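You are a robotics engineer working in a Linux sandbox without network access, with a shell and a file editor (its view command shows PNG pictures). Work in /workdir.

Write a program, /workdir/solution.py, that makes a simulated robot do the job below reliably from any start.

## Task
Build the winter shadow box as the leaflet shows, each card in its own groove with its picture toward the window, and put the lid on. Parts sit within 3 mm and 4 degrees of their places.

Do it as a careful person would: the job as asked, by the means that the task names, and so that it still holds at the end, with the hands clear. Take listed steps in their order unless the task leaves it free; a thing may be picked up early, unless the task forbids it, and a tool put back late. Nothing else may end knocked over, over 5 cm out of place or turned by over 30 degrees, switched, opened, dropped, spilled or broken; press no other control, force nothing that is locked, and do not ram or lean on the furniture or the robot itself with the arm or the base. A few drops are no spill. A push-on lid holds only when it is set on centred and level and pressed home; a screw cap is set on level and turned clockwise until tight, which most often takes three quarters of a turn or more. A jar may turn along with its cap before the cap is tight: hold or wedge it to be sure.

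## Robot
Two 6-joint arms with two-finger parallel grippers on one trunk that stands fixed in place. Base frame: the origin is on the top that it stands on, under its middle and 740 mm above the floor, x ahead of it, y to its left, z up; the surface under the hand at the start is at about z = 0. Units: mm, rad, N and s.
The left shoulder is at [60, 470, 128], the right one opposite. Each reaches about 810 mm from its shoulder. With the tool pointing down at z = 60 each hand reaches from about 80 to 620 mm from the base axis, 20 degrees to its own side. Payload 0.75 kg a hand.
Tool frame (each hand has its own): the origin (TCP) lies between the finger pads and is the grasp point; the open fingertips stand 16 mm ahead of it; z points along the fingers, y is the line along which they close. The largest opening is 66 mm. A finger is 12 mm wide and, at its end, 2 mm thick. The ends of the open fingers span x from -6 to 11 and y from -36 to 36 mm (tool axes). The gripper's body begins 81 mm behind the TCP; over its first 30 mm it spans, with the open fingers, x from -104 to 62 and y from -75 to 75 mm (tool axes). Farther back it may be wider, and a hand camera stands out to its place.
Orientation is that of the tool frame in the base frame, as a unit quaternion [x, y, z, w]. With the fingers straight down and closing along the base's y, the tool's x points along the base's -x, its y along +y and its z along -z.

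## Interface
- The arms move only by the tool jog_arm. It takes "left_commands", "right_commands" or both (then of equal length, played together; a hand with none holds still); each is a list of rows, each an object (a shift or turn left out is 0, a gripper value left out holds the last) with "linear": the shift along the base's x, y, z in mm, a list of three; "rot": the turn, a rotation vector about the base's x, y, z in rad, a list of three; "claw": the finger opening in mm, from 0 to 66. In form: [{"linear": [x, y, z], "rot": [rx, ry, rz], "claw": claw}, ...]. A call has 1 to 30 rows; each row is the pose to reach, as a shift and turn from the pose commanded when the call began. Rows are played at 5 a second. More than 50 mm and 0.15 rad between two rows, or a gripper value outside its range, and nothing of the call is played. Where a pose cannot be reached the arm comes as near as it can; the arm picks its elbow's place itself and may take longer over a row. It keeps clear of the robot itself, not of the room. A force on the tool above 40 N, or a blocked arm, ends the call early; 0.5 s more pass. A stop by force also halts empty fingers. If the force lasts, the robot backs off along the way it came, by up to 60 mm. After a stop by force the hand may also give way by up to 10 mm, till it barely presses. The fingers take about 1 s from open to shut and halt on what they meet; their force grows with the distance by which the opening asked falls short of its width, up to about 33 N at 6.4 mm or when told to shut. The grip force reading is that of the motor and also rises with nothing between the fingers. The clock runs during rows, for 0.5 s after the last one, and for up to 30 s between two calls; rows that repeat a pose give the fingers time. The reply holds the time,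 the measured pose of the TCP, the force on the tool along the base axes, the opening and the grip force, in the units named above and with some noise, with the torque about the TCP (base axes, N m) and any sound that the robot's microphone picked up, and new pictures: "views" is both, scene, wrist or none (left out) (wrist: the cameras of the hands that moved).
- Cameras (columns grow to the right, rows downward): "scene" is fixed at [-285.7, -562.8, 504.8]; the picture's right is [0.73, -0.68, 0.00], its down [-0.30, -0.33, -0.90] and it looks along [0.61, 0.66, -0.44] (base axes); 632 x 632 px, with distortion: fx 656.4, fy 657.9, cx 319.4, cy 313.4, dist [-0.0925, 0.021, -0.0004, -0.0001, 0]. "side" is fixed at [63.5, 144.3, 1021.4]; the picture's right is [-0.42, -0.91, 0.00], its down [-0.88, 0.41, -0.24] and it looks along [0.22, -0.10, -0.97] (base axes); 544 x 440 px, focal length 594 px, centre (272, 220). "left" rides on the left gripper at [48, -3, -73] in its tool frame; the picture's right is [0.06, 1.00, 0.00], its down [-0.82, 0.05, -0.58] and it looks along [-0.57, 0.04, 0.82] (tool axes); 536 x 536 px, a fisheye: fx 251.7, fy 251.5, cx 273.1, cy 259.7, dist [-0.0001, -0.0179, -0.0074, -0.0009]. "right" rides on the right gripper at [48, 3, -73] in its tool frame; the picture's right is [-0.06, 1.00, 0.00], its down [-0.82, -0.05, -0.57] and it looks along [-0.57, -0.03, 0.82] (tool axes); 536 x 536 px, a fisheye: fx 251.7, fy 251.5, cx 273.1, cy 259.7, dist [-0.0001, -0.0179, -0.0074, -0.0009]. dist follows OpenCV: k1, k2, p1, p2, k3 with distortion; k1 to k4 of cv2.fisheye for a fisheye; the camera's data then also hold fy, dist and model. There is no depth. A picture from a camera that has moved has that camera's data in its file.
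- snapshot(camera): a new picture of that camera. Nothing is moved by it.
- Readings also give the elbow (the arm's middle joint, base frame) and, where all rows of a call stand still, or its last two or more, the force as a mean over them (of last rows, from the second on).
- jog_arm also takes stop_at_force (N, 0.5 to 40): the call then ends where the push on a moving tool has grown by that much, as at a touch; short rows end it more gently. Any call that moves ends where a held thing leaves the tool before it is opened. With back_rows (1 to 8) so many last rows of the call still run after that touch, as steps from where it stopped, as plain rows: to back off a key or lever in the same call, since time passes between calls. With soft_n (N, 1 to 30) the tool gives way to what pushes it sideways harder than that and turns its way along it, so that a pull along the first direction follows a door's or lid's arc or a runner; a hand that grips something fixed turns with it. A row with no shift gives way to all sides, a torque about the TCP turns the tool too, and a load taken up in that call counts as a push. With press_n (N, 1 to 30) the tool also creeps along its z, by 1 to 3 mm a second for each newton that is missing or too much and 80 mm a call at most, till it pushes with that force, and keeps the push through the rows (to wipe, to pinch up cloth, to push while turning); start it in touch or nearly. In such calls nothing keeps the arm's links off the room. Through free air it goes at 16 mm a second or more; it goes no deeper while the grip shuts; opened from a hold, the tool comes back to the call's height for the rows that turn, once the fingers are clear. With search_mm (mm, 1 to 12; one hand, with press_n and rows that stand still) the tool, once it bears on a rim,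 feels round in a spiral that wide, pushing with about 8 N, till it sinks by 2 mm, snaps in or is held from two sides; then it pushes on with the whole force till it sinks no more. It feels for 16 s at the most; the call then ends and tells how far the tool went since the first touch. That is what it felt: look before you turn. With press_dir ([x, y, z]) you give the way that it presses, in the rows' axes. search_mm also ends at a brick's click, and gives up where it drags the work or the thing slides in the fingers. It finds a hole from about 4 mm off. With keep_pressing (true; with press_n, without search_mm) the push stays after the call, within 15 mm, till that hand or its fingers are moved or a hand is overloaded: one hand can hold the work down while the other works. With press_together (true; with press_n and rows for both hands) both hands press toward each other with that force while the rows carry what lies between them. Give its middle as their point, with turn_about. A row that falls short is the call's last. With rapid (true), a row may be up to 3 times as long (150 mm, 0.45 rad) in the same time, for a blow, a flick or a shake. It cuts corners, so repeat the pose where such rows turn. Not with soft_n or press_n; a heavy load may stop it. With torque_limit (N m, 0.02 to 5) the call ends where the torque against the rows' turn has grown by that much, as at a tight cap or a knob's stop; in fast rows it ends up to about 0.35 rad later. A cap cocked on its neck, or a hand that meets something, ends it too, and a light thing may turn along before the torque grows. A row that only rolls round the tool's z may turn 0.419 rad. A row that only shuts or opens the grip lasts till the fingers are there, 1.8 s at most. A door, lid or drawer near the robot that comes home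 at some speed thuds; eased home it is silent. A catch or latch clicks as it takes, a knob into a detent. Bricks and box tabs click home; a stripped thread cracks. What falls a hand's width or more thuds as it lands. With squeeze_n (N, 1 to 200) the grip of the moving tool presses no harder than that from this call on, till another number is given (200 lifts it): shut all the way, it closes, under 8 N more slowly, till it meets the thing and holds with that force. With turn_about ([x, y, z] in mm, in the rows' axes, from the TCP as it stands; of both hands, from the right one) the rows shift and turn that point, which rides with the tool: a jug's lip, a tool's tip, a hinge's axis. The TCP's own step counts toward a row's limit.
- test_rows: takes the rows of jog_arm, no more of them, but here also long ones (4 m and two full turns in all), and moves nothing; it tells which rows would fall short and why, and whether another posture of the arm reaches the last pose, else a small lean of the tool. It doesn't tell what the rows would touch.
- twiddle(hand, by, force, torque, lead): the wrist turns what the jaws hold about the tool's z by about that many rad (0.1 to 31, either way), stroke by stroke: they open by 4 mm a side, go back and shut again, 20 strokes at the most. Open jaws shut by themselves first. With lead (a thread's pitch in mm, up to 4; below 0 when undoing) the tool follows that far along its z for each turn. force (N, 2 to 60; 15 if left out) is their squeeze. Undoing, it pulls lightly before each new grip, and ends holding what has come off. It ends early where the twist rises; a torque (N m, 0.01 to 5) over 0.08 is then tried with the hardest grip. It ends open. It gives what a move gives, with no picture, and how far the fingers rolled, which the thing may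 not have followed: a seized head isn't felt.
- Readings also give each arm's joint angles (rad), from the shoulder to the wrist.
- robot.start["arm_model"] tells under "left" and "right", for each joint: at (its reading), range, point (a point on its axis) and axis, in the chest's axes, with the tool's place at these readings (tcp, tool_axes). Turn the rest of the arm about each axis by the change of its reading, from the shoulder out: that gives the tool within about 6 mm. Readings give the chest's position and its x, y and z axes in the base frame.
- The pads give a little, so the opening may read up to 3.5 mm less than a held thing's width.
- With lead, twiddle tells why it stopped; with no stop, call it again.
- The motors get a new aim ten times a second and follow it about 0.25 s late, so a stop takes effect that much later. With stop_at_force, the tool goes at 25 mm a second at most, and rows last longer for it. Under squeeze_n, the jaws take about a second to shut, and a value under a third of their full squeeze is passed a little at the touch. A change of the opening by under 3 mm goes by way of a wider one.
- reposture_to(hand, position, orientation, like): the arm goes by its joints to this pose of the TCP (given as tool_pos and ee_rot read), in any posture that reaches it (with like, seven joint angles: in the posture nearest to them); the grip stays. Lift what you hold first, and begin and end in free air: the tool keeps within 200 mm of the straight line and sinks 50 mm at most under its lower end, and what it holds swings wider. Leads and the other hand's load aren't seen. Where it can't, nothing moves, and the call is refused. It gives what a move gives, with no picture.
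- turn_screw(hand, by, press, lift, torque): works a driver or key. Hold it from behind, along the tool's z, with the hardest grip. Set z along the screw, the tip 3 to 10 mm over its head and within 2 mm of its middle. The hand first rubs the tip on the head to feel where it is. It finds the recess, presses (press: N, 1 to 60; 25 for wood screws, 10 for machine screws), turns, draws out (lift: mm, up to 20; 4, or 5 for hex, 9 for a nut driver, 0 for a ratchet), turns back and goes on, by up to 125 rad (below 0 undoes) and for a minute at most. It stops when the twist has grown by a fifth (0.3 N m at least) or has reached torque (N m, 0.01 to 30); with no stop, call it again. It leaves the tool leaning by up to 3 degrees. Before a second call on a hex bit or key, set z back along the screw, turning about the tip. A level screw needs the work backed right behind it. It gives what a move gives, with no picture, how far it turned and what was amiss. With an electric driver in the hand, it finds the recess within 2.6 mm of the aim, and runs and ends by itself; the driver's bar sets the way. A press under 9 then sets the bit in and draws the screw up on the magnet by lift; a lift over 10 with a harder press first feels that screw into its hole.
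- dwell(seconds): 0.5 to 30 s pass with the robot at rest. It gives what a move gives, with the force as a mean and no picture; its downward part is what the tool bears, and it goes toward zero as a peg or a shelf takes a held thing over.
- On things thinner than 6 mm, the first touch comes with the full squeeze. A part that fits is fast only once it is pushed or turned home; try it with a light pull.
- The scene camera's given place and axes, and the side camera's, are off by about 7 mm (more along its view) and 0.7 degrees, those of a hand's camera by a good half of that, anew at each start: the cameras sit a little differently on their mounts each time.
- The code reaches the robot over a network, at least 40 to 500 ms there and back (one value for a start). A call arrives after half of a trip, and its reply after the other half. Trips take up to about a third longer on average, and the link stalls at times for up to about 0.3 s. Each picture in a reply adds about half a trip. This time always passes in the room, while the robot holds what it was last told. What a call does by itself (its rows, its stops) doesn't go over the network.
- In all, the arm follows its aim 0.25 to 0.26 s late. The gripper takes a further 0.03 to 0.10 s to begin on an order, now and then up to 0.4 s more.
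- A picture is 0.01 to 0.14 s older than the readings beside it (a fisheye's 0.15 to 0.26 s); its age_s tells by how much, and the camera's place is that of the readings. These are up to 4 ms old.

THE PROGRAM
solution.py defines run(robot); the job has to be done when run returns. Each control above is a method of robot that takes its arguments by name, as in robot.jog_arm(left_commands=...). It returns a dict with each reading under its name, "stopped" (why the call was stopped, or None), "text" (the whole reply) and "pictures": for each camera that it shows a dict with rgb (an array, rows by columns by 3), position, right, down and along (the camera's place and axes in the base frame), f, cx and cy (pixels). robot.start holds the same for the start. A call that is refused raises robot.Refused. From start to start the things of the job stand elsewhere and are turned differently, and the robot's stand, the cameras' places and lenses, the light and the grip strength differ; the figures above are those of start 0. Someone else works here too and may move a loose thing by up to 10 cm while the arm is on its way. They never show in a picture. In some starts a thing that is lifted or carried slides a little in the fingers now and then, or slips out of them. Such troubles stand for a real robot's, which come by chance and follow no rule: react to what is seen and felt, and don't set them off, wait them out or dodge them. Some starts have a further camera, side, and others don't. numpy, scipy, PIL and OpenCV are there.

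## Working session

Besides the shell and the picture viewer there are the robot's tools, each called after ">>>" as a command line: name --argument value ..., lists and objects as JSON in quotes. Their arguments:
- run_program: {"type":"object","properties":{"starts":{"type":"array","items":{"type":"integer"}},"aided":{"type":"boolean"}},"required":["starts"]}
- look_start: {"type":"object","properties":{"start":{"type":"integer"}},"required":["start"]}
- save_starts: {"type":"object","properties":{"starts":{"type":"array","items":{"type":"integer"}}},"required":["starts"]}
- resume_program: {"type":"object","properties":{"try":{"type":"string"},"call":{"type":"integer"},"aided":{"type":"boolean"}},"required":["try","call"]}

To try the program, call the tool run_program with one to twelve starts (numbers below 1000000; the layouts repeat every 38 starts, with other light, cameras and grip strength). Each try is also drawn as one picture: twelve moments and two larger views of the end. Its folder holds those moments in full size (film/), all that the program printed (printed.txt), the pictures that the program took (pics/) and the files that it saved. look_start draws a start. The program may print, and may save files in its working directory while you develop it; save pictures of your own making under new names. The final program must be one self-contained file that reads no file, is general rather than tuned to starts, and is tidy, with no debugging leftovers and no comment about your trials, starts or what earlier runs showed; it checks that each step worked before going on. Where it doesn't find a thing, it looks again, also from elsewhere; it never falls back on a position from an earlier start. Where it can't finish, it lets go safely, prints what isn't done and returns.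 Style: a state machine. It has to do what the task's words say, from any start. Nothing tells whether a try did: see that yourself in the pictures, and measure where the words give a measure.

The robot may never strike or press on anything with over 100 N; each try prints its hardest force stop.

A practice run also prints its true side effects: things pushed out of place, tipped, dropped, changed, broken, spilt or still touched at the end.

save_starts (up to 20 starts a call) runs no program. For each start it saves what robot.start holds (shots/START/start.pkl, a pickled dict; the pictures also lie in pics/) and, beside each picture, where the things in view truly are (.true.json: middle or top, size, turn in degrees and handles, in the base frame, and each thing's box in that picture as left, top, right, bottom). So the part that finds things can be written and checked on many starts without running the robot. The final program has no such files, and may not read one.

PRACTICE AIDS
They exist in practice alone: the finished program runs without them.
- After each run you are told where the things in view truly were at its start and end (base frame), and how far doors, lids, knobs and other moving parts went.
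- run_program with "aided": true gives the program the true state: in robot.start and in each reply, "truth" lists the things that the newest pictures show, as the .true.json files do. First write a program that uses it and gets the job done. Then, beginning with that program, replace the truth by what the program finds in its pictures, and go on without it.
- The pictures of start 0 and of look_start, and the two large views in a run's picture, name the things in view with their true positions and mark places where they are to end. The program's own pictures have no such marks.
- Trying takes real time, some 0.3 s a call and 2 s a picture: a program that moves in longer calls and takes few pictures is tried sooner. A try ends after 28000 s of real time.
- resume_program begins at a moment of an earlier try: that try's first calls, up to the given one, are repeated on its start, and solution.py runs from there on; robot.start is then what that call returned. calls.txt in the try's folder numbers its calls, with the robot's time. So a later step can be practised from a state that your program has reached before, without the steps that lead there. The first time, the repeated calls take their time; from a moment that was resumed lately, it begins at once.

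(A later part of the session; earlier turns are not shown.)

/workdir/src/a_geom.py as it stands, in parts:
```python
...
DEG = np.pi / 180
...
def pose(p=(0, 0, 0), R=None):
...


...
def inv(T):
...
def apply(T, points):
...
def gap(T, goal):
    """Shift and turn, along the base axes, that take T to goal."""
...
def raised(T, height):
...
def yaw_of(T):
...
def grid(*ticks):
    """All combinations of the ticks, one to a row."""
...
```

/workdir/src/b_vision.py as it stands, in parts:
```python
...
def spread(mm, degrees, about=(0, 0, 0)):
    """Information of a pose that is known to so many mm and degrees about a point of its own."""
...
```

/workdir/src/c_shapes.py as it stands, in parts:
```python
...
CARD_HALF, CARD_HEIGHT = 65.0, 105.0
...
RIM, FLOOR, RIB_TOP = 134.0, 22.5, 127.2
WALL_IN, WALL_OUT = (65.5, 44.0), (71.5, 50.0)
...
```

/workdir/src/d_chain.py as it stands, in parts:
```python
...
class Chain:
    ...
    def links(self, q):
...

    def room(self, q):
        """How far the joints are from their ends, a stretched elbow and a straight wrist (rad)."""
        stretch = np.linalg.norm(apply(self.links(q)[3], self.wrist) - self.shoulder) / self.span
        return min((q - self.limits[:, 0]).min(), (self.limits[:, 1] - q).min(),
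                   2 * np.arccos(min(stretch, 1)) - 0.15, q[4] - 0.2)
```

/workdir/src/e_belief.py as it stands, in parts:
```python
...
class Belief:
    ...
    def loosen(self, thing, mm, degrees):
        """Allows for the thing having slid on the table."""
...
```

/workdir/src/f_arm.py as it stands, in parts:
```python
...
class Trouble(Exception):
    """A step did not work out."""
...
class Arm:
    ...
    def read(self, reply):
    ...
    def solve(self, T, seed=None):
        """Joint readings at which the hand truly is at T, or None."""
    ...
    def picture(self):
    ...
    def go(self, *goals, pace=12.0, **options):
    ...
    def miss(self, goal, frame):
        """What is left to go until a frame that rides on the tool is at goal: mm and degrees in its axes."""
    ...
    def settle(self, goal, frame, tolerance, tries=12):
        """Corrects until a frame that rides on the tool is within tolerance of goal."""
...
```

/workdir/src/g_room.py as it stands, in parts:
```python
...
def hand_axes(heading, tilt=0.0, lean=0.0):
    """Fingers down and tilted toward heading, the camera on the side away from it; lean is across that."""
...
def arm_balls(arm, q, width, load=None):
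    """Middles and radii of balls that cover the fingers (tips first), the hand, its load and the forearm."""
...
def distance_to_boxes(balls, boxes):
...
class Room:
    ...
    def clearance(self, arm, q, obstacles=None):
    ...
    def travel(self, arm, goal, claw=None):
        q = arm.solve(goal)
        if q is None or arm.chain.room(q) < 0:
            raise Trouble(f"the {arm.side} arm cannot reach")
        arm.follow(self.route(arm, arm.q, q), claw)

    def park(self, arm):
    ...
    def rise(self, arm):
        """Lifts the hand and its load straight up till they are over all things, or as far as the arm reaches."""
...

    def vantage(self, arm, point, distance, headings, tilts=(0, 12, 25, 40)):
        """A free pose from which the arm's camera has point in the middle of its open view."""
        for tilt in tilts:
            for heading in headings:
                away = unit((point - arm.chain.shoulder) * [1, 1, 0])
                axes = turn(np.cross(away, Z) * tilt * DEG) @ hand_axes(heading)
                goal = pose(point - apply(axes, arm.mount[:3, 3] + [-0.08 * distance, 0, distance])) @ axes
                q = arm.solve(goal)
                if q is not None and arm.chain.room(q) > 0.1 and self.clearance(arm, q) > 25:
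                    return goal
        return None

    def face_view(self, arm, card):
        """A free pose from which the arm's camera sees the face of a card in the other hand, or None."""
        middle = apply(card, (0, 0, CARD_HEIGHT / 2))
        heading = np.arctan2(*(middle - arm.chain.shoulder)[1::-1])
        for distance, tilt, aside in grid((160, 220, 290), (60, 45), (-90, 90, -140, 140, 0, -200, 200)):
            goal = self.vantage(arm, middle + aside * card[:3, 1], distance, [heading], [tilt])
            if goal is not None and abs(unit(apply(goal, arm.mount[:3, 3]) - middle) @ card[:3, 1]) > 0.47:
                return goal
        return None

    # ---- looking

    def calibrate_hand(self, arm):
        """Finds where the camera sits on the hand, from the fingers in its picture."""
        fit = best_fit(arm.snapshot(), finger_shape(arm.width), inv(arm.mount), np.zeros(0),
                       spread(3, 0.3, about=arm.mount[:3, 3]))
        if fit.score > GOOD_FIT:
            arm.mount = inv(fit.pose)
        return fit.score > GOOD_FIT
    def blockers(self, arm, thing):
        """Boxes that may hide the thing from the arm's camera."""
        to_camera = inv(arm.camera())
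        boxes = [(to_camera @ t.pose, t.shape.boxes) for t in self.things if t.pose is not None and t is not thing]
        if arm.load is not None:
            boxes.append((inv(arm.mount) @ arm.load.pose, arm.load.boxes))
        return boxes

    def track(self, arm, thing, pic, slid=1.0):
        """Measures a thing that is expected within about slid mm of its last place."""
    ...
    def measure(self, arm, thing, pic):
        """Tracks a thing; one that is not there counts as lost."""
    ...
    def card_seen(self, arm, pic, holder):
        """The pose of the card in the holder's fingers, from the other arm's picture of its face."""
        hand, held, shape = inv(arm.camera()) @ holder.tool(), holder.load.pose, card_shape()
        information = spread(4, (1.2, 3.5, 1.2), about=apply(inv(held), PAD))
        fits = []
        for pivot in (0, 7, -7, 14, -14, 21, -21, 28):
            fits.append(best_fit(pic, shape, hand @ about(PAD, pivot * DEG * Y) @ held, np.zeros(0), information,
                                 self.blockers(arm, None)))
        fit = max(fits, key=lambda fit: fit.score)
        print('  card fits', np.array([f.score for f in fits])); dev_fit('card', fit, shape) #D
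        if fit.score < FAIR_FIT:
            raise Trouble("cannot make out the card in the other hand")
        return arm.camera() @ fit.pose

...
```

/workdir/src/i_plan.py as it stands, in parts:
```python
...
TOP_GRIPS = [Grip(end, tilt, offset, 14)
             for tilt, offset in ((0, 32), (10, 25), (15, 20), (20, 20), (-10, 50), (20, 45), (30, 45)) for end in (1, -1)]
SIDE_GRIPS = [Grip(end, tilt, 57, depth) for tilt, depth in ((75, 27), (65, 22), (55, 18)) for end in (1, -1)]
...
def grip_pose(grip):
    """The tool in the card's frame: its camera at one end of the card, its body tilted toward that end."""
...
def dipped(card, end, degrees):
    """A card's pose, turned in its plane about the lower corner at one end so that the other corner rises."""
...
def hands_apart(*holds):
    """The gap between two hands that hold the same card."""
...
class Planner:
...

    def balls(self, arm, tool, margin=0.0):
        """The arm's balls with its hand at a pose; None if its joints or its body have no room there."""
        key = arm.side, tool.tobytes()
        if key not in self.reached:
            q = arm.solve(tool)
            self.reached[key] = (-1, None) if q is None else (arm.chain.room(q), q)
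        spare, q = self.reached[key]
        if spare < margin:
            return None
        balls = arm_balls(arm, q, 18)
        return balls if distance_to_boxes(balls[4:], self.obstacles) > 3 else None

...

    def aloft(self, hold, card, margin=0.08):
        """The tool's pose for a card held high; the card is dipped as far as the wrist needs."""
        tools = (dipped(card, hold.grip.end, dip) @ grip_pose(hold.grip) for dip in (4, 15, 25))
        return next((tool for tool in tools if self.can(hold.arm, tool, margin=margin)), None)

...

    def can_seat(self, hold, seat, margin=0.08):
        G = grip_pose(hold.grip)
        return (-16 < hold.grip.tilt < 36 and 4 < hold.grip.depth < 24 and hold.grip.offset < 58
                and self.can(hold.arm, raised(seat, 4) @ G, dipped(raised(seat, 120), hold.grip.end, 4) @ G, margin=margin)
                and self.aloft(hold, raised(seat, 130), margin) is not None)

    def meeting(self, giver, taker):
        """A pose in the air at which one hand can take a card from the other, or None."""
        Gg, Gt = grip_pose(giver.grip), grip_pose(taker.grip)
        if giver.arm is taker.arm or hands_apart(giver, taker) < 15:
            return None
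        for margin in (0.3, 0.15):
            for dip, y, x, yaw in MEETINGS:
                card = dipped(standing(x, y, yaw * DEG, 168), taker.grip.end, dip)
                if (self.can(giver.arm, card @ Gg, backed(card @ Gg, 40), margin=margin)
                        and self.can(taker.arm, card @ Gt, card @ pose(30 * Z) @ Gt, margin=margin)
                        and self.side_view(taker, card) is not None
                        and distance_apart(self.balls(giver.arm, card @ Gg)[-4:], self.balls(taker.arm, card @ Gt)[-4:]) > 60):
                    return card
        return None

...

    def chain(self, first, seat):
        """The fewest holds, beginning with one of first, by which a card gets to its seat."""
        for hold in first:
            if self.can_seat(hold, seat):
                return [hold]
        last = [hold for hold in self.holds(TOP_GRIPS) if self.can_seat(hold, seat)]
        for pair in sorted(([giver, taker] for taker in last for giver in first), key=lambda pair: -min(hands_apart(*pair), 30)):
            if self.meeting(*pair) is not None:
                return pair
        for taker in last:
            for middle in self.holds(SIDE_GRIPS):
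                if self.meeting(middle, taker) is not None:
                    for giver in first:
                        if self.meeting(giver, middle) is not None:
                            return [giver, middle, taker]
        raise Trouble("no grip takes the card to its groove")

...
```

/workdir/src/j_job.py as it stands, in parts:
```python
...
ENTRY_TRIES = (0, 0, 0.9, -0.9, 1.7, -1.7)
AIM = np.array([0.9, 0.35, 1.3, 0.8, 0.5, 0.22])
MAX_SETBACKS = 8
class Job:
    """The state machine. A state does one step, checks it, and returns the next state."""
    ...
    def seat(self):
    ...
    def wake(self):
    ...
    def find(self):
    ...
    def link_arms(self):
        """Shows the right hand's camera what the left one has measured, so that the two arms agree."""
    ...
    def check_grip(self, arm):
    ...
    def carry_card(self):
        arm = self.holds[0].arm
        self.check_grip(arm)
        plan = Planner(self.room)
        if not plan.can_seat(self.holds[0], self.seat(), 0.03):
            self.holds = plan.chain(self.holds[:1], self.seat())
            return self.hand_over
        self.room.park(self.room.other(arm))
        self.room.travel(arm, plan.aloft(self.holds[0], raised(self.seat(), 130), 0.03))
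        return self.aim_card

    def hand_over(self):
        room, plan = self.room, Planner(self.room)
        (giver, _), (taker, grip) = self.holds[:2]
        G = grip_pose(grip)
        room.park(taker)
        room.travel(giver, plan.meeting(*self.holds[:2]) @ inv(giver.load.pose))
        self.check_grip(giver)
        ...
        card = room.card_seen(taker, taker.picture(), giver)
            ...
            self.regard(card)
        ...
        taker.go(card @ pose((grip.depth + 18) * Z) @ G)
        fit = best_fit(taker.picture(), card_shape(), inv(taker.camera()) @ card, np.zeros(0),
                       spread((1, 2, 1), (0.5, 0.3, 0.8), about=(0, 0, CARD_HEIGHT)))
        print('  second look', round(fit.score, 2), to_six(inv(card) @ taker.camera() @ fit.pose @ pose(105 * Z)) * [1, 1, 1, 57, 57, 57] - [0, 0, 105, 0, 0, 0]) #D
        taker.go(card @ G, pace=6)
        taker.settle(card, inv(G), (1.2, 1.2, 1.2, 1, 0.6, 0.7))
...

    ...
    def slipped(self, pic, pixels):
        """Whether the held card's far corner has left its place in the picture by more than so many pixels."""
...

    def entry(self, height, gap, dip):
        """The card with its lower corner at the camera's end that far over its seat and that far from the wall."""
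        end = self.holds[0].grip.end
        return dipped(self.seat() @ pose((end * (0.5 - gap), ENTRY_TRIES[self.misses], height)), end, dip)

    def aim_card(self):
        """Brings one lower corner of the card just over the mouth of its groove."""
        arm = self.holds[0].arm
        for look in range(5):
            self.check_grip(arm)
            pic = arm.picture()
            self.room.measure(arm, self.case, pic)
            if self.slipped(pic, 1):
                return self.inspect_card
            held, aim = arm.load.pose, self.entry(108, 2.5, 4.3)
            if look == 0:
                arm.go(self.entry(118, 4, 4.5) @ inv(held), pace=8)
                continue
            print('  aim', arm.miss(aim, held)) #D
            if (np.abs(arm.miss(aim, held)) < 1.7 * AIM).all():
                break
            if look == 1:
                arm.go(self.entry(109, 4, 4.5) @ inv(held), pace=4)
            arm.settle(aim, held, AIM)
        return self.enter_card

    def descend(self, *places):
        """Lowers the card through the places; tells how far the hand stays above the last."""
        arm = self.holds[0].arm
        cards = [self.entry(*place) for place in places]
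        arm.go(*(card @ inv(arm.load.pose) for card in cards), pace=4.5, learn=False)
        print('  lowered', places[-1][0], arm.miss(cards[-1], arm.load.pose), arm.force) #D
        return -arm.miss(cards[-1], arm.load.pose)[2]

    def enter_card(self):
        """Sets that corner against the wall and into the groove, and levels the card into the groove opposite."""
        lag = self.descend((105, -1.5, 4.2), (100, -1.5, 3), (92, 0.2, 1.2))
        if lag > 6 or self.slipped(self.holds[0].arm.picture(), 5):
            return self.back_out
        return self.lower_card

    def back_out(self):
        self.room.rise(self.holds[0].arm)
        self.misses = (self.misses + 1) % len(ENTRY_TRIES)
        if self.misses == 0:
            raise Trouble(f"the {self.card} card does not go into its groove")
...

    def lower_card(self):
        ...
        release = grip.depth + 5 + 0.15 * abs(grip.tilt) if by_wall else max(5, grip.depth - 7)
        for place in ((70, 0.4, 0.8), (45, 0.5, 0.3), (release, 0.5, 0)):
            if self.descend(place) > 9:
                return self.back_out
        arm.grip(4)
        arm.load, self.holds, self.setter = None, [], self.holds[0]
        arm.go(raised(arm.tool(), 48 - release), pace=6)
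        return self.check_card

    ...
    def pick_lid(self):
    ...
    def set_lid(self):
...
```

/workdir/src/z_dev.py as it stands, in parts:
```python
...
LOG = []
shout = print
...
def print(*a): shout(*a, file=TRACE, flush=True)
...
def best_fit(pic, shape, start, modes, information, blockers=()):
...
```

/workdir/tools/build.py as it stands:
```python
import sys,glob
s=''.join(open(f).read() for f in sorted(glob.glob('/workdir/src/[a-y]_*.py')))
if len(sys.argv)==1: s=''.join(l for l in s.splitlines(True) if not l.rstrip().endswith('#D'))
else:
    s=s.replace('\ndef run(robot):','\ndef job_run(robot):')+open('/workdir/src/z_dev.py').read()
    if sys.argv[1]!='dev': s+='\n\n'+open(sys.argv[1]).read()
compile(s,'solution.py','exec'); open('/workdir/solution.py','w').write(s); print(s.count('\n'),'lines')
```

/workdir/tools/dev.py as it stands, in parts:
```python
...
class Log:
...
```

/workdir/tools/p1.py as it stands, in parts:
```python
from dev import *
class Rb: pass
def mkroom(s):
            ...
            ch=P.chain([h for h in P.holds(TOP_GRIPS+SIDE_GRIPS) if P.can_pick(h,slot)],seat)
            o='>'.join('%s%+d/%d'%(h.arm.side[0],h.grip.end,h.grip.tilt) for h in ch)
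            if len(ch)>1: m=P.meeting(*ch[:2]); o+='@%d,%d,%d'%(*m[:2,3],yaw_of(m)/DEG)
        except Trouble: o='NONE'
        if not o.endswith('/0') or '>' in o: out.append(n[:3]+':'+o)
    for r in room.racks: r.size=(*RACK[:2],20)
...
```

View /workdir/runs/016_start0/film.png

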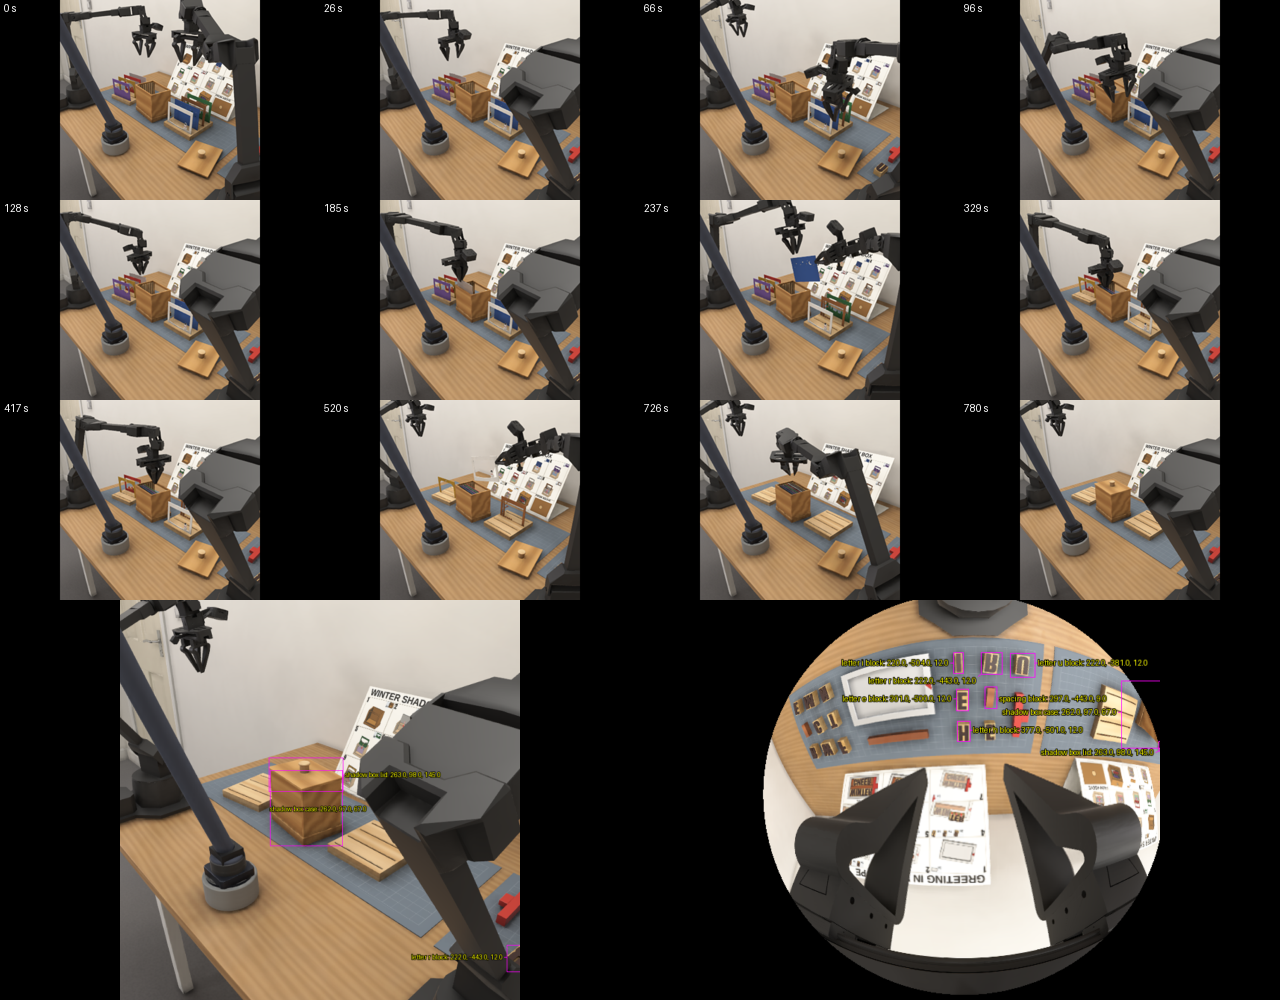

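```bash
cd /workdir/tools && python3 - <<'EOF'
from dev import *
for d in ('016_start0','016_start2'):
    g=Log(d)
    for n in sorted(g.pics)[-5:]:
        print(d,n,[ {k:v for k,v in t.items() if k not in('box','name','size')} for t in g.pics[n]['truth'] if 'lid' in t['name']])
print([t for t in g.pics[n]['truth'] if 'case' in t['name'] or 'lid' in t['name']])
EOF
```

```text
016_start0 94 [{'centre': [179.0, -256.0, 17.0], 'yaw': 16.0, 'tilt': 0, 'foot_top_z': [0.0, 34.0]}]
016_start0 95 [{'centre': [261.0, 94.0, 190.0], 'yaw': -98.0, 'tilt': 1, 'foot_top_z': [172.0, 208.0]}]
016_start0 96 [{'centre': [262.0, 94.0, 157.0], 'yaw': -98.0, 'tilt': 1, 'foot_top_z': [139.0, 176.0]}]
016_start0 97 [{'centre': [263.0, 98.0, 145.0], 'yaw': -98.0, 'tilt': 0, 'foot_top_z': [128.0, 162.0]}]
016_start0 98 [{'centre': [263.0, 98.0, 145.0], 'yaw': -98.0, 'tilt': 0, 'foot_top_z': [128.0, 162.0]}]
016_start2 112 [{'centre': [350.0, -259.0, 17.0], 'yaw': -8.0, 'tilt': 0, 'foot_top_z': [0.0, 34.0]}]
016_start2 113 [{'centre': [245.0, 75.0, 187.0], 'yaw': 100.0, 'tilt': 1, 'foot_top_z': [169.0, 206.0]}]
016_start2 114 [{'centre': [247.0, 77.0, 162.0], 'yaw': 100.0, 'tilt': 0, 'foot_top_z': [144.0, 179.0]}]
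016_start2 115 [{'centre': [245.0, 77.0, 147.0], 'yaw': 100.0, 'tilt': 2, 'foot_top_z': [128.0, 166.0]}]
016_start2 116 [{'centre': [244.0, 77.0, 145.0], 'yaw': 100.0, 'tilt': 0, 'foot_top_z': [128.0, 162.0]}]
[{'name': 'shadow box case', 'centre': [244.0, 77.0, 67.0], 'size': [148.0, 106.0, 134.0], 'yaw': -80.0, 'tilt': 0, 'foot_top_z': [0.0, 134.0]}, {'name': 'shadow box lid', 'centre': [244.0, 77.0, 145.0], 'size': [148.0, 106.0, 34.0], 'yaw': 100.0, 'tilt': 0, 'foot_top_z': [128.0, 162.0]}]
```

```bash
cd /workdir && python3 - <<'EOF'
def sub(p,a,b,cnt=1):
    s=open(p).read(); assert a in s,(p,a); open(p,'w').write(s.replace(a,b) if cnt==0 else s.replace(a,b,cnt))
def cut(p,a,b,new):
    s=open(p).read(); i=s.index(a); j=s.index(b,i); open(p,'w').write(s[:i]+new+s[j:])
g='src/g_room.py'
cut(g,'    def face_view','    # ---- looking','''    def face_view(self, arm, card):
        """A free pose from which the arm's camera sees the face of a card in the other hand, or None."""
        middle = apply(card, (0, 0, CARD_HEIGHT / 2))
        for skew, distance, tilt, way, side in grid((20, 35, 45, 55, 62), (190, 250), (60, 48), (1, -1), (1, -1)):
            axes = hand_axes(yaw_of(card) + (90 * side + way * skew) * DEG, tilt * DEG)
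            goal = pose(middle - apply(axes, arm.mount[:3, 3] + [-0.14 * distance, 0, distance])) @ axes
            if self.is_free(arm, goal):
                return goal
        return None

''')
sub(g,'''                q = arm.solve(goal)
                if q is not None and arm.chain.room(q) > 0.1 and self.clearance(arm, q) > 25:
                    return goal
''','''                if self.is_free(arm, goal):
                    return goal
''')
sub(g,'''    def vantage(''','''    def is_free(self, arm, goal):
        q = arm.solve(goal)
        return q is not None and arm.chain.room(q) > 0.1 and self.clearance(arm, q) > 25

    def vantage(''')
sub(g,'''        if arm.load is not None:
            boxes.append((inv(arm.mount) @ arm.load.pose, arm.load.boxes))
        return boxes
''','''        return boxes + [(to_camera @ a.tool() @ a.load.pose, a.load.boxes) for a in self.arms.values()
                        if a.load is not None and a.load is not thing]
''')
sub(g,'self.blockers(arm, None)))','self.blockers(arm, holder.load)))')
sub(g,'spread(4, (1.2, 3.5, 1.2), about','spread((4, 1.5, 4), (0.7, 3.5, 0.6), about')

d='src/d_chain.py'
cut(d,'    def room(self, q):','\0','') if False else None
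s=open(d).read(); i=s.index('    def room(self, q):')
open(d,'w').write(s[:i]+'''    def bend(self, q):
        """How far the elbow is from stretched (rad); near that, small moves come out wrong."""
        return 2 * np.arccos(min(np.linalg.norm(apply(self.links(q)[3], self.wrist) - self.shoulder) / self.span, 1))

    def room(self, q):
        """How far the joints are from their ends, a stretched elbow and a straight wrist (rad)."""
        return min((q - self.limits[:, 0]).min(), (self.limits[:, 1] - q).min(), self.bend(q) - 0.15, q[4] - 0.2)
''')

p='src/i_plan.py'
cut(p,'    def balls(self','    def aloft','''    def joints(self, arm, tool):
        key = arm.side, tool.tobytes()
        if key not in self.reached:
            self.reached[key] = arm.solve(tool)
        return self.reached[key]

    def balls(self, arm, tool):
        return arm_balls(arm, self.joints(arm, tool), 18)

    def can(self, arm, *tools, margin=0.08, bend=0.0):
        """Whether the arm's joints and its body have room with its hand at each of these poses."""
        for tool in tools:
            q = self.joints(arm, tool)
            if (q is None or arm.chain.room(q) < margin or arm.chain.bend(q) < bend
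                    or distance_to_boxes(self.balls(arm, tool)[4:], self.obstacles) < 3):
                return False
        return True

''')
cut(p,'    def can_seat','    def meeting','''    def can_seat(self, hold, seat, margin=0.08, bend=0.0):
        arm, grip = hold
        G = grip_pose(grip)
        return (-16 < grip.tilt < 36 and 4 < grip.depth < 24 and grip.offset < 58
                and self.can(arm, raised(seat, 4) @ G, dipped(raised(seat, 120), grip.end, 4) @ G, margin=margin, bend=bend)
                and self.aloft(hold, raised(seat, 130), margin) is not None)

''')
s=open(p).read(); i=s.index('    def chain(self')
open(p,'w').write(s[:i]+'''    def chains(self, first, last):
        """Series of holds that lead from one of first to one of last, the shortest first."""
        yield from ([hold] for hold in first if hold in last)
        pairs = sorted(([giver, taker] for taker in last for giver in first), key=lambda pair: -min(hands_apart(*pair), 30))
        yield from (pair for pair in pairs if self.meeting(*pair) is not None)
        for taker in last:
            for middle in self.holds(SIDE_GRIPS):
                if self.meeting(middle, taker) is not None:
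                    yield from ([giver, middle, taker] for giver in first if self.meeting(giver, middle) is not None)

    def chain(self, first, seat):
        """Holds by which a card gets to its seat: few of them, the last with a well bent elbow."""
        for bend, most in ((0.85, 1), (0.7, 1), (0.6, 2), (0, 3)):
            last = [hold for hold in self.holds(TOP_GRIPS) + first if self.can_seat(hold, seat, bend=bend)]
            if most > 1 or set(first) & set(last):
                holds = next(self.chains(first, list(dict.fromkeys(last))), None)
                if holds is not None and len(holds) <= most:
                    return holds
        raise Trouble("no grip takes the card to its groove")

    def lid_move(self, start, goals, arms):
        """An arm, a grip and one of the goals such that the lid can go from start to there; or None."""
        for bend, tilt in grid((0.8, 0.55), (0, 15, 30)):
            choices = []
            for arm in arms:
                for G in (knob_pose(heading, tilt) for heading in np.arange(8) * np.pi / 4):
                    if self.can(arm, start @ G, raised(start, 150 - start[2, 3]) @ G, margin=0.15):
                        choices += [(min(arm.room(start @ G), arm.room(goal @ G)), arm, G, goal) for goal in goals
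                                    if self.can(arm, raised(goal, 11) @ G, margin=0.15, bend=bend)
                                    and self.can(arm, goal @ G, raised(goal, 45) @ G, margin=0.15)]
            if choices:
                return max(choices, key=lambda choice: choice[0])[1:]
        return None
''')

j='src/j_job.py'
sub(j,'''        if not plan.can_seat(self.holds[0], self.seat(), 0.03):
            self.holds = plan.chain(self.holds[:1], self.seat())
            return self.hand_over
''','''        if len(self.holds) == 1 and not plan.can_seat(self.holds[0], self.seat(), 0.03):
            self.holds = plan.chain(self.holds, self.seat())
        if len(self.holds) > 1:
            return self.hand_over
''')
cut(j,'        fit = best_fit(taker.picture()','        taker.go(card @ G','')
cut(j,'    def entry(self','    def descend','''    def entry(self, height, gap, dip):
        """The card dipped toward the camera's end, that far over its seat and with that gap to the wall there."""
        end = self.holds[0].grip.end
        gap += max(RIM - FLOOR - height, 0) * np.tan(dip * DEG)
        return dipped(self.seat() @ pose((end * (0.5 - gap), ENTRY_TRIES[self.misses], height)), end, dip)

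    def watch(self, pixels, slid=1.0):
        """Measures the case from the hand with the card; tells whether the card still lies as it did."""
        arm = self.holds[0].arm
        self.check_grip(arm)
        pic = arm.picture()
        self.room.measure(arm, self.case, pic, slid)
        return not self.slipped(pic, pixels)

    def approach_case(self):
        """Brings one lower corner of the card just inside the rim, over its groove."""
        arm = self.holds[0].arm
        for place in ((118, 4, 4.5), (108.5, 3.5, 4.3)):
            if not self.watch(1):
                return self.inspect_card
            arm.go(self.entry(*place) @ inv(arm.load.pose), pace=6)
        arm.settle(self.entry(108, 3, 4.3), arm.load.pose, (1.5, 1, 1.3, 1, 0.6, 0.5))
        return self.touch_wall

    def touch_wall(self):
        """Feels for the wall with that corner, which tells exactly where the corner is."""
        arm, grip = self.holds[0]
        arm.go(self.entry(108, -2, 4.3) @ inv(arm.load.pose), pace=2.5, learn=False)
        if not self.watch(3, slid=2):
            return self.inspect_card
        corner = apply(inv(self.seat()) @ arm.tool() @ arm.load.pose, (grip.end * CARD_HALF, 0, 0))
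        beyond = grip.end * corner[0] + max(RIM - FLOOR - corner[2], 0) * np.tan(4.3 * DEG) - WALL_IN[0]
        print('  beyond', round(beyond, 1), corner) #D
        if beyond > 0:
            arm.load.pose = arm.load.pose @ pose(-grip.end * beyond * X)
        return self.aim_card

    def aim_card(self):
        """Lines the card up with both of its grooves."""
        arm = self.holds[0].arm
        for _ in range(3):
            aim = self.entry(108, 0.2, 4.3)
            print('  aim', arm.miss(aim, arm.load.pose)) #D
            if (np.abs(arm.miss(aim, arm.load.pose)) < 1.5 * AIM).all():
                break
            arm.settle(aim, arm.load.pose, AIM)
            if not self.watch(3):
                return self.inspect_card
        return self.enter_card

''')
sub(j,'''        self.room.travel(arm, plan.aloft(self.holds[0], raised(self.seat(), 130), 0.03))
        return self.aim_card''','''        self.room.travel(arm, plan.aloft(self.holds[0], raised(self.seat(), 130), 0.03))
        return self.approach_case''')
sub(j,'self.descend((105, -1.5, 4.2), (100, -1.5, 3), (92, 0.2, 1.2))','self.descend((105, -1.2, 4.2), (100, -1.2, 3), (92, 0, 1.2))')
sub(j,'((70, 0.4, 0.8), (45, 0.5, 0.3), (release, 0.5, 0))','((70, 0.1, 0.6), (45, 0.3, 0.3), (release, 0.5, 0))')
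sub(j,'AIM = np.array([0.9,','AIM = np.array([0.8,')
sub(j,'''        arm.grip(4)
''','''        arm.grip(4)
        self.room.belief.loosen(self.case, 1, 0.5)
''')
sub(j,'''        self.room.rise(self.holds[0].arm)
        self.misses =''','''        self.room.rise(self.holds[0].arm)
        self.room.belief.loosen(self.case, 1, 0.5)
        self.misses =''')
sub(j,'''        if not self.watch(3, slid=2):''','''        self.room.belief.loosen(self.case, 1.5, 0.7)
        if not self.watch(3):''')
sub(j,'def watch(self, pixels, slid=1.0):','def watch(self, pixels):')
sub(j,'self.room.measure(arm, self.case, pic, slid)','self.room.measure(arm, self.case, pic)')
EOF
cd tools && sed -i "s/o='>'.join('%s%+d\/%d'%(h.arm.side\[0\],h.grip.end,h.grip.tilt) for h in ch)/h=ch[-1]; bd=h.arm.chain.bend(h.arm.solve(dipped(raised(seat,108),h.grip.end,4)@grip_pose(h.grip))); BD.append(bd); o='>'.join('%s%d'%(h.arm.side[0],h.grip.tilt) for h in ch)/; s/if len(ch)>1: m=P.meeting.*//; s/if not o.endswith('\/0') or '>' in o: out.append(n\[:3\]+':'+o)/if '>' in o or bd<0.8 or o=='NONE': out.append(o+':%.1f'%bd)/; s/^class Rb: pass/class Rb: pass\nBD=[]/" p1.py && (python3 p1.py $(seq 0 18) > /tmp/a.txt & python3 p1.py $(seq 19 37) > /tmp/b.txt; wait; cat /tmp/a.txt /tmp/b.txt | cut -c1-130); python3 p5.py | awk '{for(i=1;i<=NF;i++) if($i ~ /^[lr]:/){split($i,a,"/"); if($i ~ /NONE/) n++; else h[int(a[2]/10)*10]++}} END{print "none",n; for(k in h) print k,h[k]}'
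```

```text
0 l10:0.7 r75>l0:0.8 r75>l0:0.7 r75>l-10:0.8 | lid r30 2s
1 l-10:0.8 r75>l0:0.8 | lid r30 2s
2  | lid r30 1s
3  | lid relay r0 l15 3s
4  | lid r30 2s
5  | lid r30 2s
6  | lid l30 1s
7  | lid relay r15 l0 2s
8 r75>l0:1.4 r75>l0:1.4 r75>l0:1.4 r75>l0:1.4 | lid r30 2s
9  | lid r30 2s
10  | lid r30 2s
11  | lid r30 2s
12  | lid relay r0 l0 3s
13  | lid r30 2s
14 r75>l0:1.1 r75>l0:1.1 r75>l0:1.1 r75>l0:1.1 | lid relay r0 l15 3s
15  | lid r30 2s
16  | lid l30 1s
17  | lid l30 2s
18 r75>l-10:0.8 r75>l-10:0.7 r75>l0:1.1 r75>l0:1.0 | lid relay r0 l15 4s
19  | lid r30 2s
20  | lid r30 1s
21  | lid r30 2s
22 r75>l0:0.7 l10:0.7 | lid r30 2s
23  | lid relay r0 l0 3s
24  | lid r30 1s
25 r75>l0:1.2 r75>l0:1.3 | lid relay r15 l30 2s
26  | lid relay r15 l0 3s
27  | lid r30 2s
28  | lid relay r0 l0 3s
29  | lid relay r0 l15 3s
30  | lid r30 2s
31  | lid l30 1s
32 r75>l0:0.7 r75>l0:0.9 l0:0.7 r75>l0:0.8 | lid relay r0 l30 4s
33  | lid r30 2s
34  | lid r30 1s
35  | lid l30 1s
36 r75>l-10:0.7 r65>l15:0.6 l20:0.7 r75>l0:1.0 | lid r30 2s
37  | lid r30 1s
none 
40 20
60 81
```

```bash
cd /workdir && cat > exp/lid1.py <<'EOF'
def experiment(robot):
    job = Job(robot); room = job.room
    orig = robot.jog_arm
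    def lid_truth(arm):
        arm.picture(); shout([(t['centre'], t['tilt'], t['foot_top_z']) for t in LOG[-1]['truth'] if 'lid' in t['name']])
    class R:
        def __getattr__(s, k): return getattr(robot, k)
        def jog_arm(s, **k):
            r = robot.jog_arm(**k)
            for l in r['text'].splitlines():
                if 'sound' in l or 'click' in l or 'thud' in l: shout(r['t'], l[:100])
            return r
    for a in room.arms.values(): a.robot = R()
    job.wake(); job.find(); job.faced = True; job.link_arms(); job.placed = 8; job.stock = {}
    job.pick_lid(); arm = job.lid_arm; job.set_lid(); lid_truth(arm)
    G = inv(room.lid.pose) @ raised(arm.tool(), -40)
    arm.grip(0)
    top = raised(room.lid.pose, 8 + 8) @ G
    arm.go(raised(top, 5), pace=6)
    for h in (-3, -8, -14, -20):
        arm.go(raised(top, h), pace=3, learn=False); shout(h, gap(arm.tool(), top)[:3], arm.force)
    lid_truth(arm)
    arm.go(raised(top, 40), pace=6); arm.grip(66); lid_truth(arm)
    room.park(arm)
    card = room.case.pose @ pose((0, 0, 80))
    for a in (job.left, job.right):
        g = room.face_view(a, card)
        if g is not None:
            room.travel(a, g, claw=66); p = a.picture(); room.track(a, room.lid, p); room.track(a, room.case, p); room.park(a)
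EOF
python3 tools/build.py exp/lid1.py
```

```text
1910 lines
```

>>> run_program --starts '[5]' --aided true

```text
start 5: the program ran to its end; ended at 190 s after 75 calls; force stops 0; side effects: none; picture: runs/017_start5/film.png
truly, at the start (base frame, mm): shadow box case middle [215.0, 97.0, 67.0], turned 24.0 degrees; foil card middle [258.0, 292.0, 61.0], turned -113.0 degrees; sky card middle [264.0, -80.0, 61.0], turned -85.0 degrees; mountain card middle [147.0, 339.0, 61.0], turned -113.0 degrees; forest card middle [343.0, -72.0, 61.0], turned -85.0 degrees; village card middle [221.0, 308.0, 61.0], turned -113.0 degrees; snowman card middle [224.0, -83.0, 61.0], turned -85.0 degrees; tree card middle [304.0, -76.0, 61.0], turned -85.0 degrees; arch card middle [184.0, 324.0, 61.0], turned -113.0 degrees; shadow box lid middle [81.0, -142.0, 15.0], turned 160.0 degrees; slotted rack middle [282.0, -78.0, 10.0], turned -85.0 degrees; leaflet middle [556.0, 9.0, 131.0], turned -93.0 degrees; slotted rack middle [204.0, 315.0, 10.0], turned -113.0 degrees; lock bar middle [337.0, -374.0, 10.0], turned -90.0 degrees; letter u block middle [222.0, -381.0, 12.0], turned -93.0 degrees; letter e block middle [376.0, -442.0, 12.0], turned -87.0 degrees
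truly, at the end (base frame, mm): shadow box case middle [215.0, 98.0, 67.0], turned 23.0 degrees; foil card middle [258.0, 292.0, 61.0], turned -113.0 degrees; sky card middle [264.0, -80.0, 61.0], turned -85.0 degrees; mountain card middle [147.0, 339.0, 61.0], turned -113.0 degrees; forest card middle [343.0, -72.0, 61.0], turned -85.0 degrees; village card middle [221.0, 308.0, 61.0], turned -113.0 degrees; snowman card middle [224.0, -83.0, 61.0], turned -85.0 degrees; tree card middle [304.0, -76.0, 61.0], turned -85.0 degrees; arch card middle [184.0, 324.0, 61.0], turned -113.0 degrees; shadow box lid middle [215.0, 97.0, 145.0], turned -157.0 degrees; letter i block middle [220.0, -504.0, 12.0], turned -90.0 degrees; letter e block middle [302.0, -500.0, 12.0], turned -92.0 degrees; letter r block middle [222.0, -443.0, 12.0], turned -97.0 degrees; spacing block middle [297.0, -443.0, 9.0], turned -95.0 degrees; letter u block middle [222.0, -381.0, 12.0], turned -93.0 degrees; letter h block middle [377.0, -501.0, 12.0], turned -91.0 degrees
[([215.0, 97.0, 145.0], 0, [128.0, 162.0])]
-3 [-0.34 -1.4   1.62] [-0.5  0.5  3.1]
-8 [-1.15 -1.09  5.72] [ 3.1 16.1  2.6]
-14 [ 2.93 -4.17  5.94] [-0.2  7.7 14.2]
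-20 [ 1.73 -4.98  6.16] [-1.1  4.6 15.3]
[([213.0, 99.0, 145.0], 1, [127.0, 164.0])]
[([215.0, 97.0, 145.0], 0, [128.0, 162.0])]
cards 0 insp 0 back 0 HO 0 setbacks []
cpu 10 pics 25 moves 46
```

```bash
cd /workdir/tools && tail -22 ../runs/017_start5/trace.txt | sed 's/  */ /g' | cut -c1-120; python3 lv.py 2 2 100,0,440,260 017_start5:23-,24- 2>&1 | tail -1
```

```text
 pic5 l rack 0.65 miss [-1.69 4.35 2.01 -0.83 -0.33 0.16] sur 5 at [203.2 315.1 0.4] 66.6 [ 1.6 1.5 2.5 -1.5]
 pic8 l rack 0.64 miss [-0.31 0.31 -0.35 -0.15 -0.16 -0. ] sur 0 at [280.9 -78. -0.6] -84.6 [ 2.9 3.2 0.4 -0.5]
 pic9 l rack 0.69 miss [ 1.17 0.7 0.6 -0.23 0.34 -0.2 ] sur 1 at [280.9 -79. -0.4] -84.6 [ 2.1 2.1 2.2 -0.9]
 pic10 r lid 0.79 miss [-0.06 0.17 -4.76 -0.28 -0.1 -0. ] sur 0 at [ 79.5 -151.1 -0.6] 161.3 
 pic11 r lid 0.82 miss [-1.44 -9.04 2.05 -0.42 0.33 0.14] sur 2 at [ 79.4 -139.5 -0.7] 159.7 
 pic12 r rack 0.73 miss [-3.6 0.58 3.96 -0.43 0.33 0.05] sur 5 at [282.1 -76.9 0.4] -84.5 [ 2.2 2.2 2.5 -0.4]
 pic13 r case 0.80 miss [ 0.27 0.77 0.67 0.5 0.88 -0.06] sur 5 at [213.8 98.4 -0.3] 23.9 
 lid right 30 
 pic14 r case 0.79 miss [ 0.48 0.46 0.64 -0.16 0.3 0.07] sur 1 at [214.2 98.3 -0.2] 23.9 
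 pic15 r lid 0.83 miss [ 0.93 -0.19 0.42 -0.05 0.04 0.09] sur 1 at [ 80.4 -141.1 -2.6] 160.0 
 pic16 r lid 0.77 miss [ 0.49 0.46 0.75 0.11 -0.08 0.16] sur 2 at [ 79.6 -140.8 -2.3] 160.0 
 width 23.0
 lid in hand 0.75 [ 0.41 -0.17 0.27 -0.13 -0.21 0.21]
 lid in hand 0.7 [-0.01 -0.05 -0.04 -0.29 0.26 0.04]
 aimed True [-0.05 -0.31 -0.29 -0.14 -0.34 -0.23]
 down 3 [ 1.37 0.65 -5.38 0.38 -0.04 0.22] [-1.1 0. 9.6]
 down -2 [ 1.91 2.63 -5.63 0.53 -0.55 -0.11] [-0.2 3.2 14.1]
 down -7 [ 2.55 4.75 -5.62 1.37 -1.09 -0.04] [-1.1 2.6 17.6]
 lid in hand 0.73 [ 0.64 1.17 0.37 1.97 -1.12 -0.29]
 pic23 l lid 0.73 miss [-2.52 4.66 -7.63 -0.21 -0.37 -0.72] sur 8 at [217.4 98.8 126.8] -157.0 
 pic24 r lid 0.86 miss [ 4.51 -0.51 0.46 -0.72 0.32 0.69] sur 9 at [216.5 97.6 126.4] -157.1 
 pic24 r case 0.50 miss [-0.84 2.91 -2.22 0.55 0.48 -0.08] sur 17 at [214.4 100.7 -0.6] 23.5 
```

View /workdir/v/a.png

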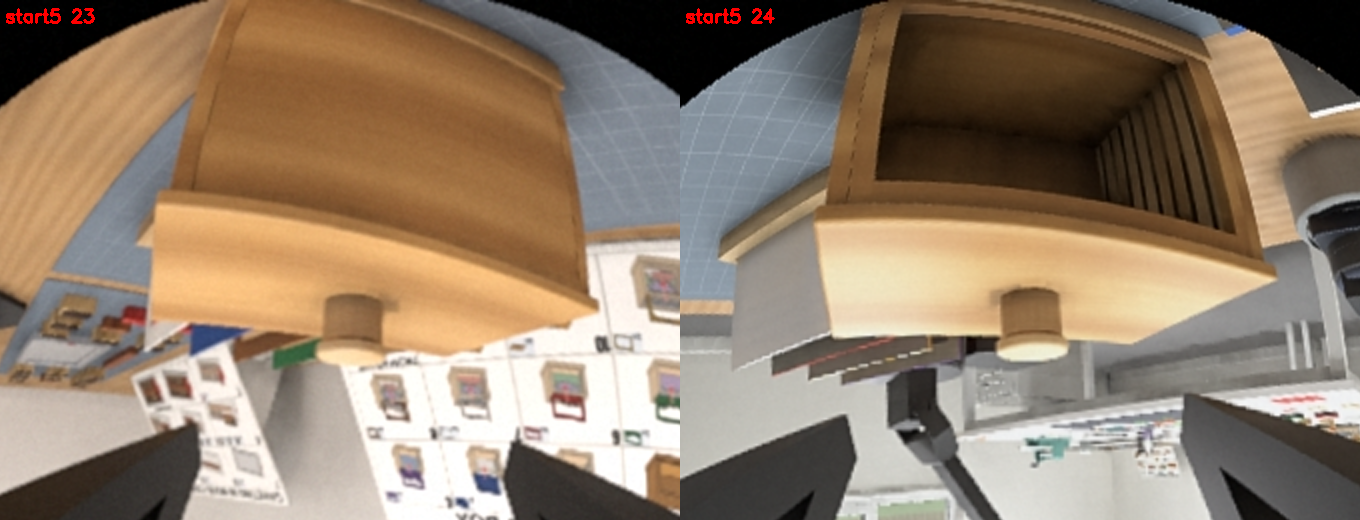

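```bash
cd /workdir/tools && python3 - <<'EOF'
from dev import *
g=Log('017_start5')
for n in range(17,22):
    l=g.pics[n]; print(n,[(t['name'][11:],t['centre'],t['yaw'],t['tilt'],t['foot_top_z']) for t in l['truth'] if 'lid' in t['name'] or 'case' in t['name']], None if l['load'] is None else (l['tool']@l['load'])[:3,3].round(1))
n=-1
for l in g.L:
    if l['kind']=='pic': n=l['n']
    if l['kind']=='move' and 18<=n<=19: print(n,l['tool'][:3,3].round(1),l['width'])
g=Log('016_start2')
n=-1
for l in g.L:
    if l['kind']=='pic': n=l['n']
    if l['kind']=='move' and 114<=n<=115: print(n,l['tool'][:3,3].round(1),l['width'])
EOF
```

```text
17 [('case', [215.0, 97.0, 67.0], 24.0, 0, [0.0, 134.0]), ('lid', [213.0, 99.0, 186.0], -156.0, 0, [169.0, 204.0])] [212.1  99.8 168.4]
18 [('case', [215.0, 97.0, 67.0], 24.0, 0, [0.0, 134.0]), ('lid', [215.0, 97.0, 161.0], -157.0, 1, [143.0, 179.0])] [213.7  98.4 143.5]
19 [('case', [215.0, 98.0, 68.0], 23.0, 1, [0.0, 136.0]), ('lid', [215.0, 101.0, 151.0], -157.0, 1, [133.0, 169.0])] [213.9 103.6 132.5]
20 [('case', [215.0, 98.0, 67.0], 23.0, 0, [0.0, 134.0]), ('lid', [215.0, 97.0, 145.0], -157.0, 0, [128.0, 162.0])] None
21 [('case', [214.0, 98.0, 67.0], 23.0, 1, [-1.0, 136.0]), ('lid', [213.0, 99.0, 145.0], -157.0, 1, [127.0, 164.0])] None
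18 [212.2  96.6 170.7] 23.0
18 [213.7  96.6 171.3] 23.0
18 [213.9  97.2 172.2] 23.0
18 [213.1  96.1 171. ] 23.0
18 [213.1  96.7 172.4] 23.0
18 [214.3  97.8 166.5] 23.0
18 [213.7  99.6 166.8] 23.0
18 [213.3 101.1 166.9] 23.0
19 [213.1 101.1 166.8] 43.9
19 [213.  101.3 209.5] 43.9
114 [245.5  78.6 170. ] 22.6
114 [244.9  78.3 170.1] 22.6
114 [244.7  78.8 166. ] 22.6
114 [244.5  78.7 165.1] 22.6
114 [244.4  78.7 162.7] 22.5
115 [247.7  78.1 157.6] 44.2
115 [247.6  77.3 199.1] 44.5
```

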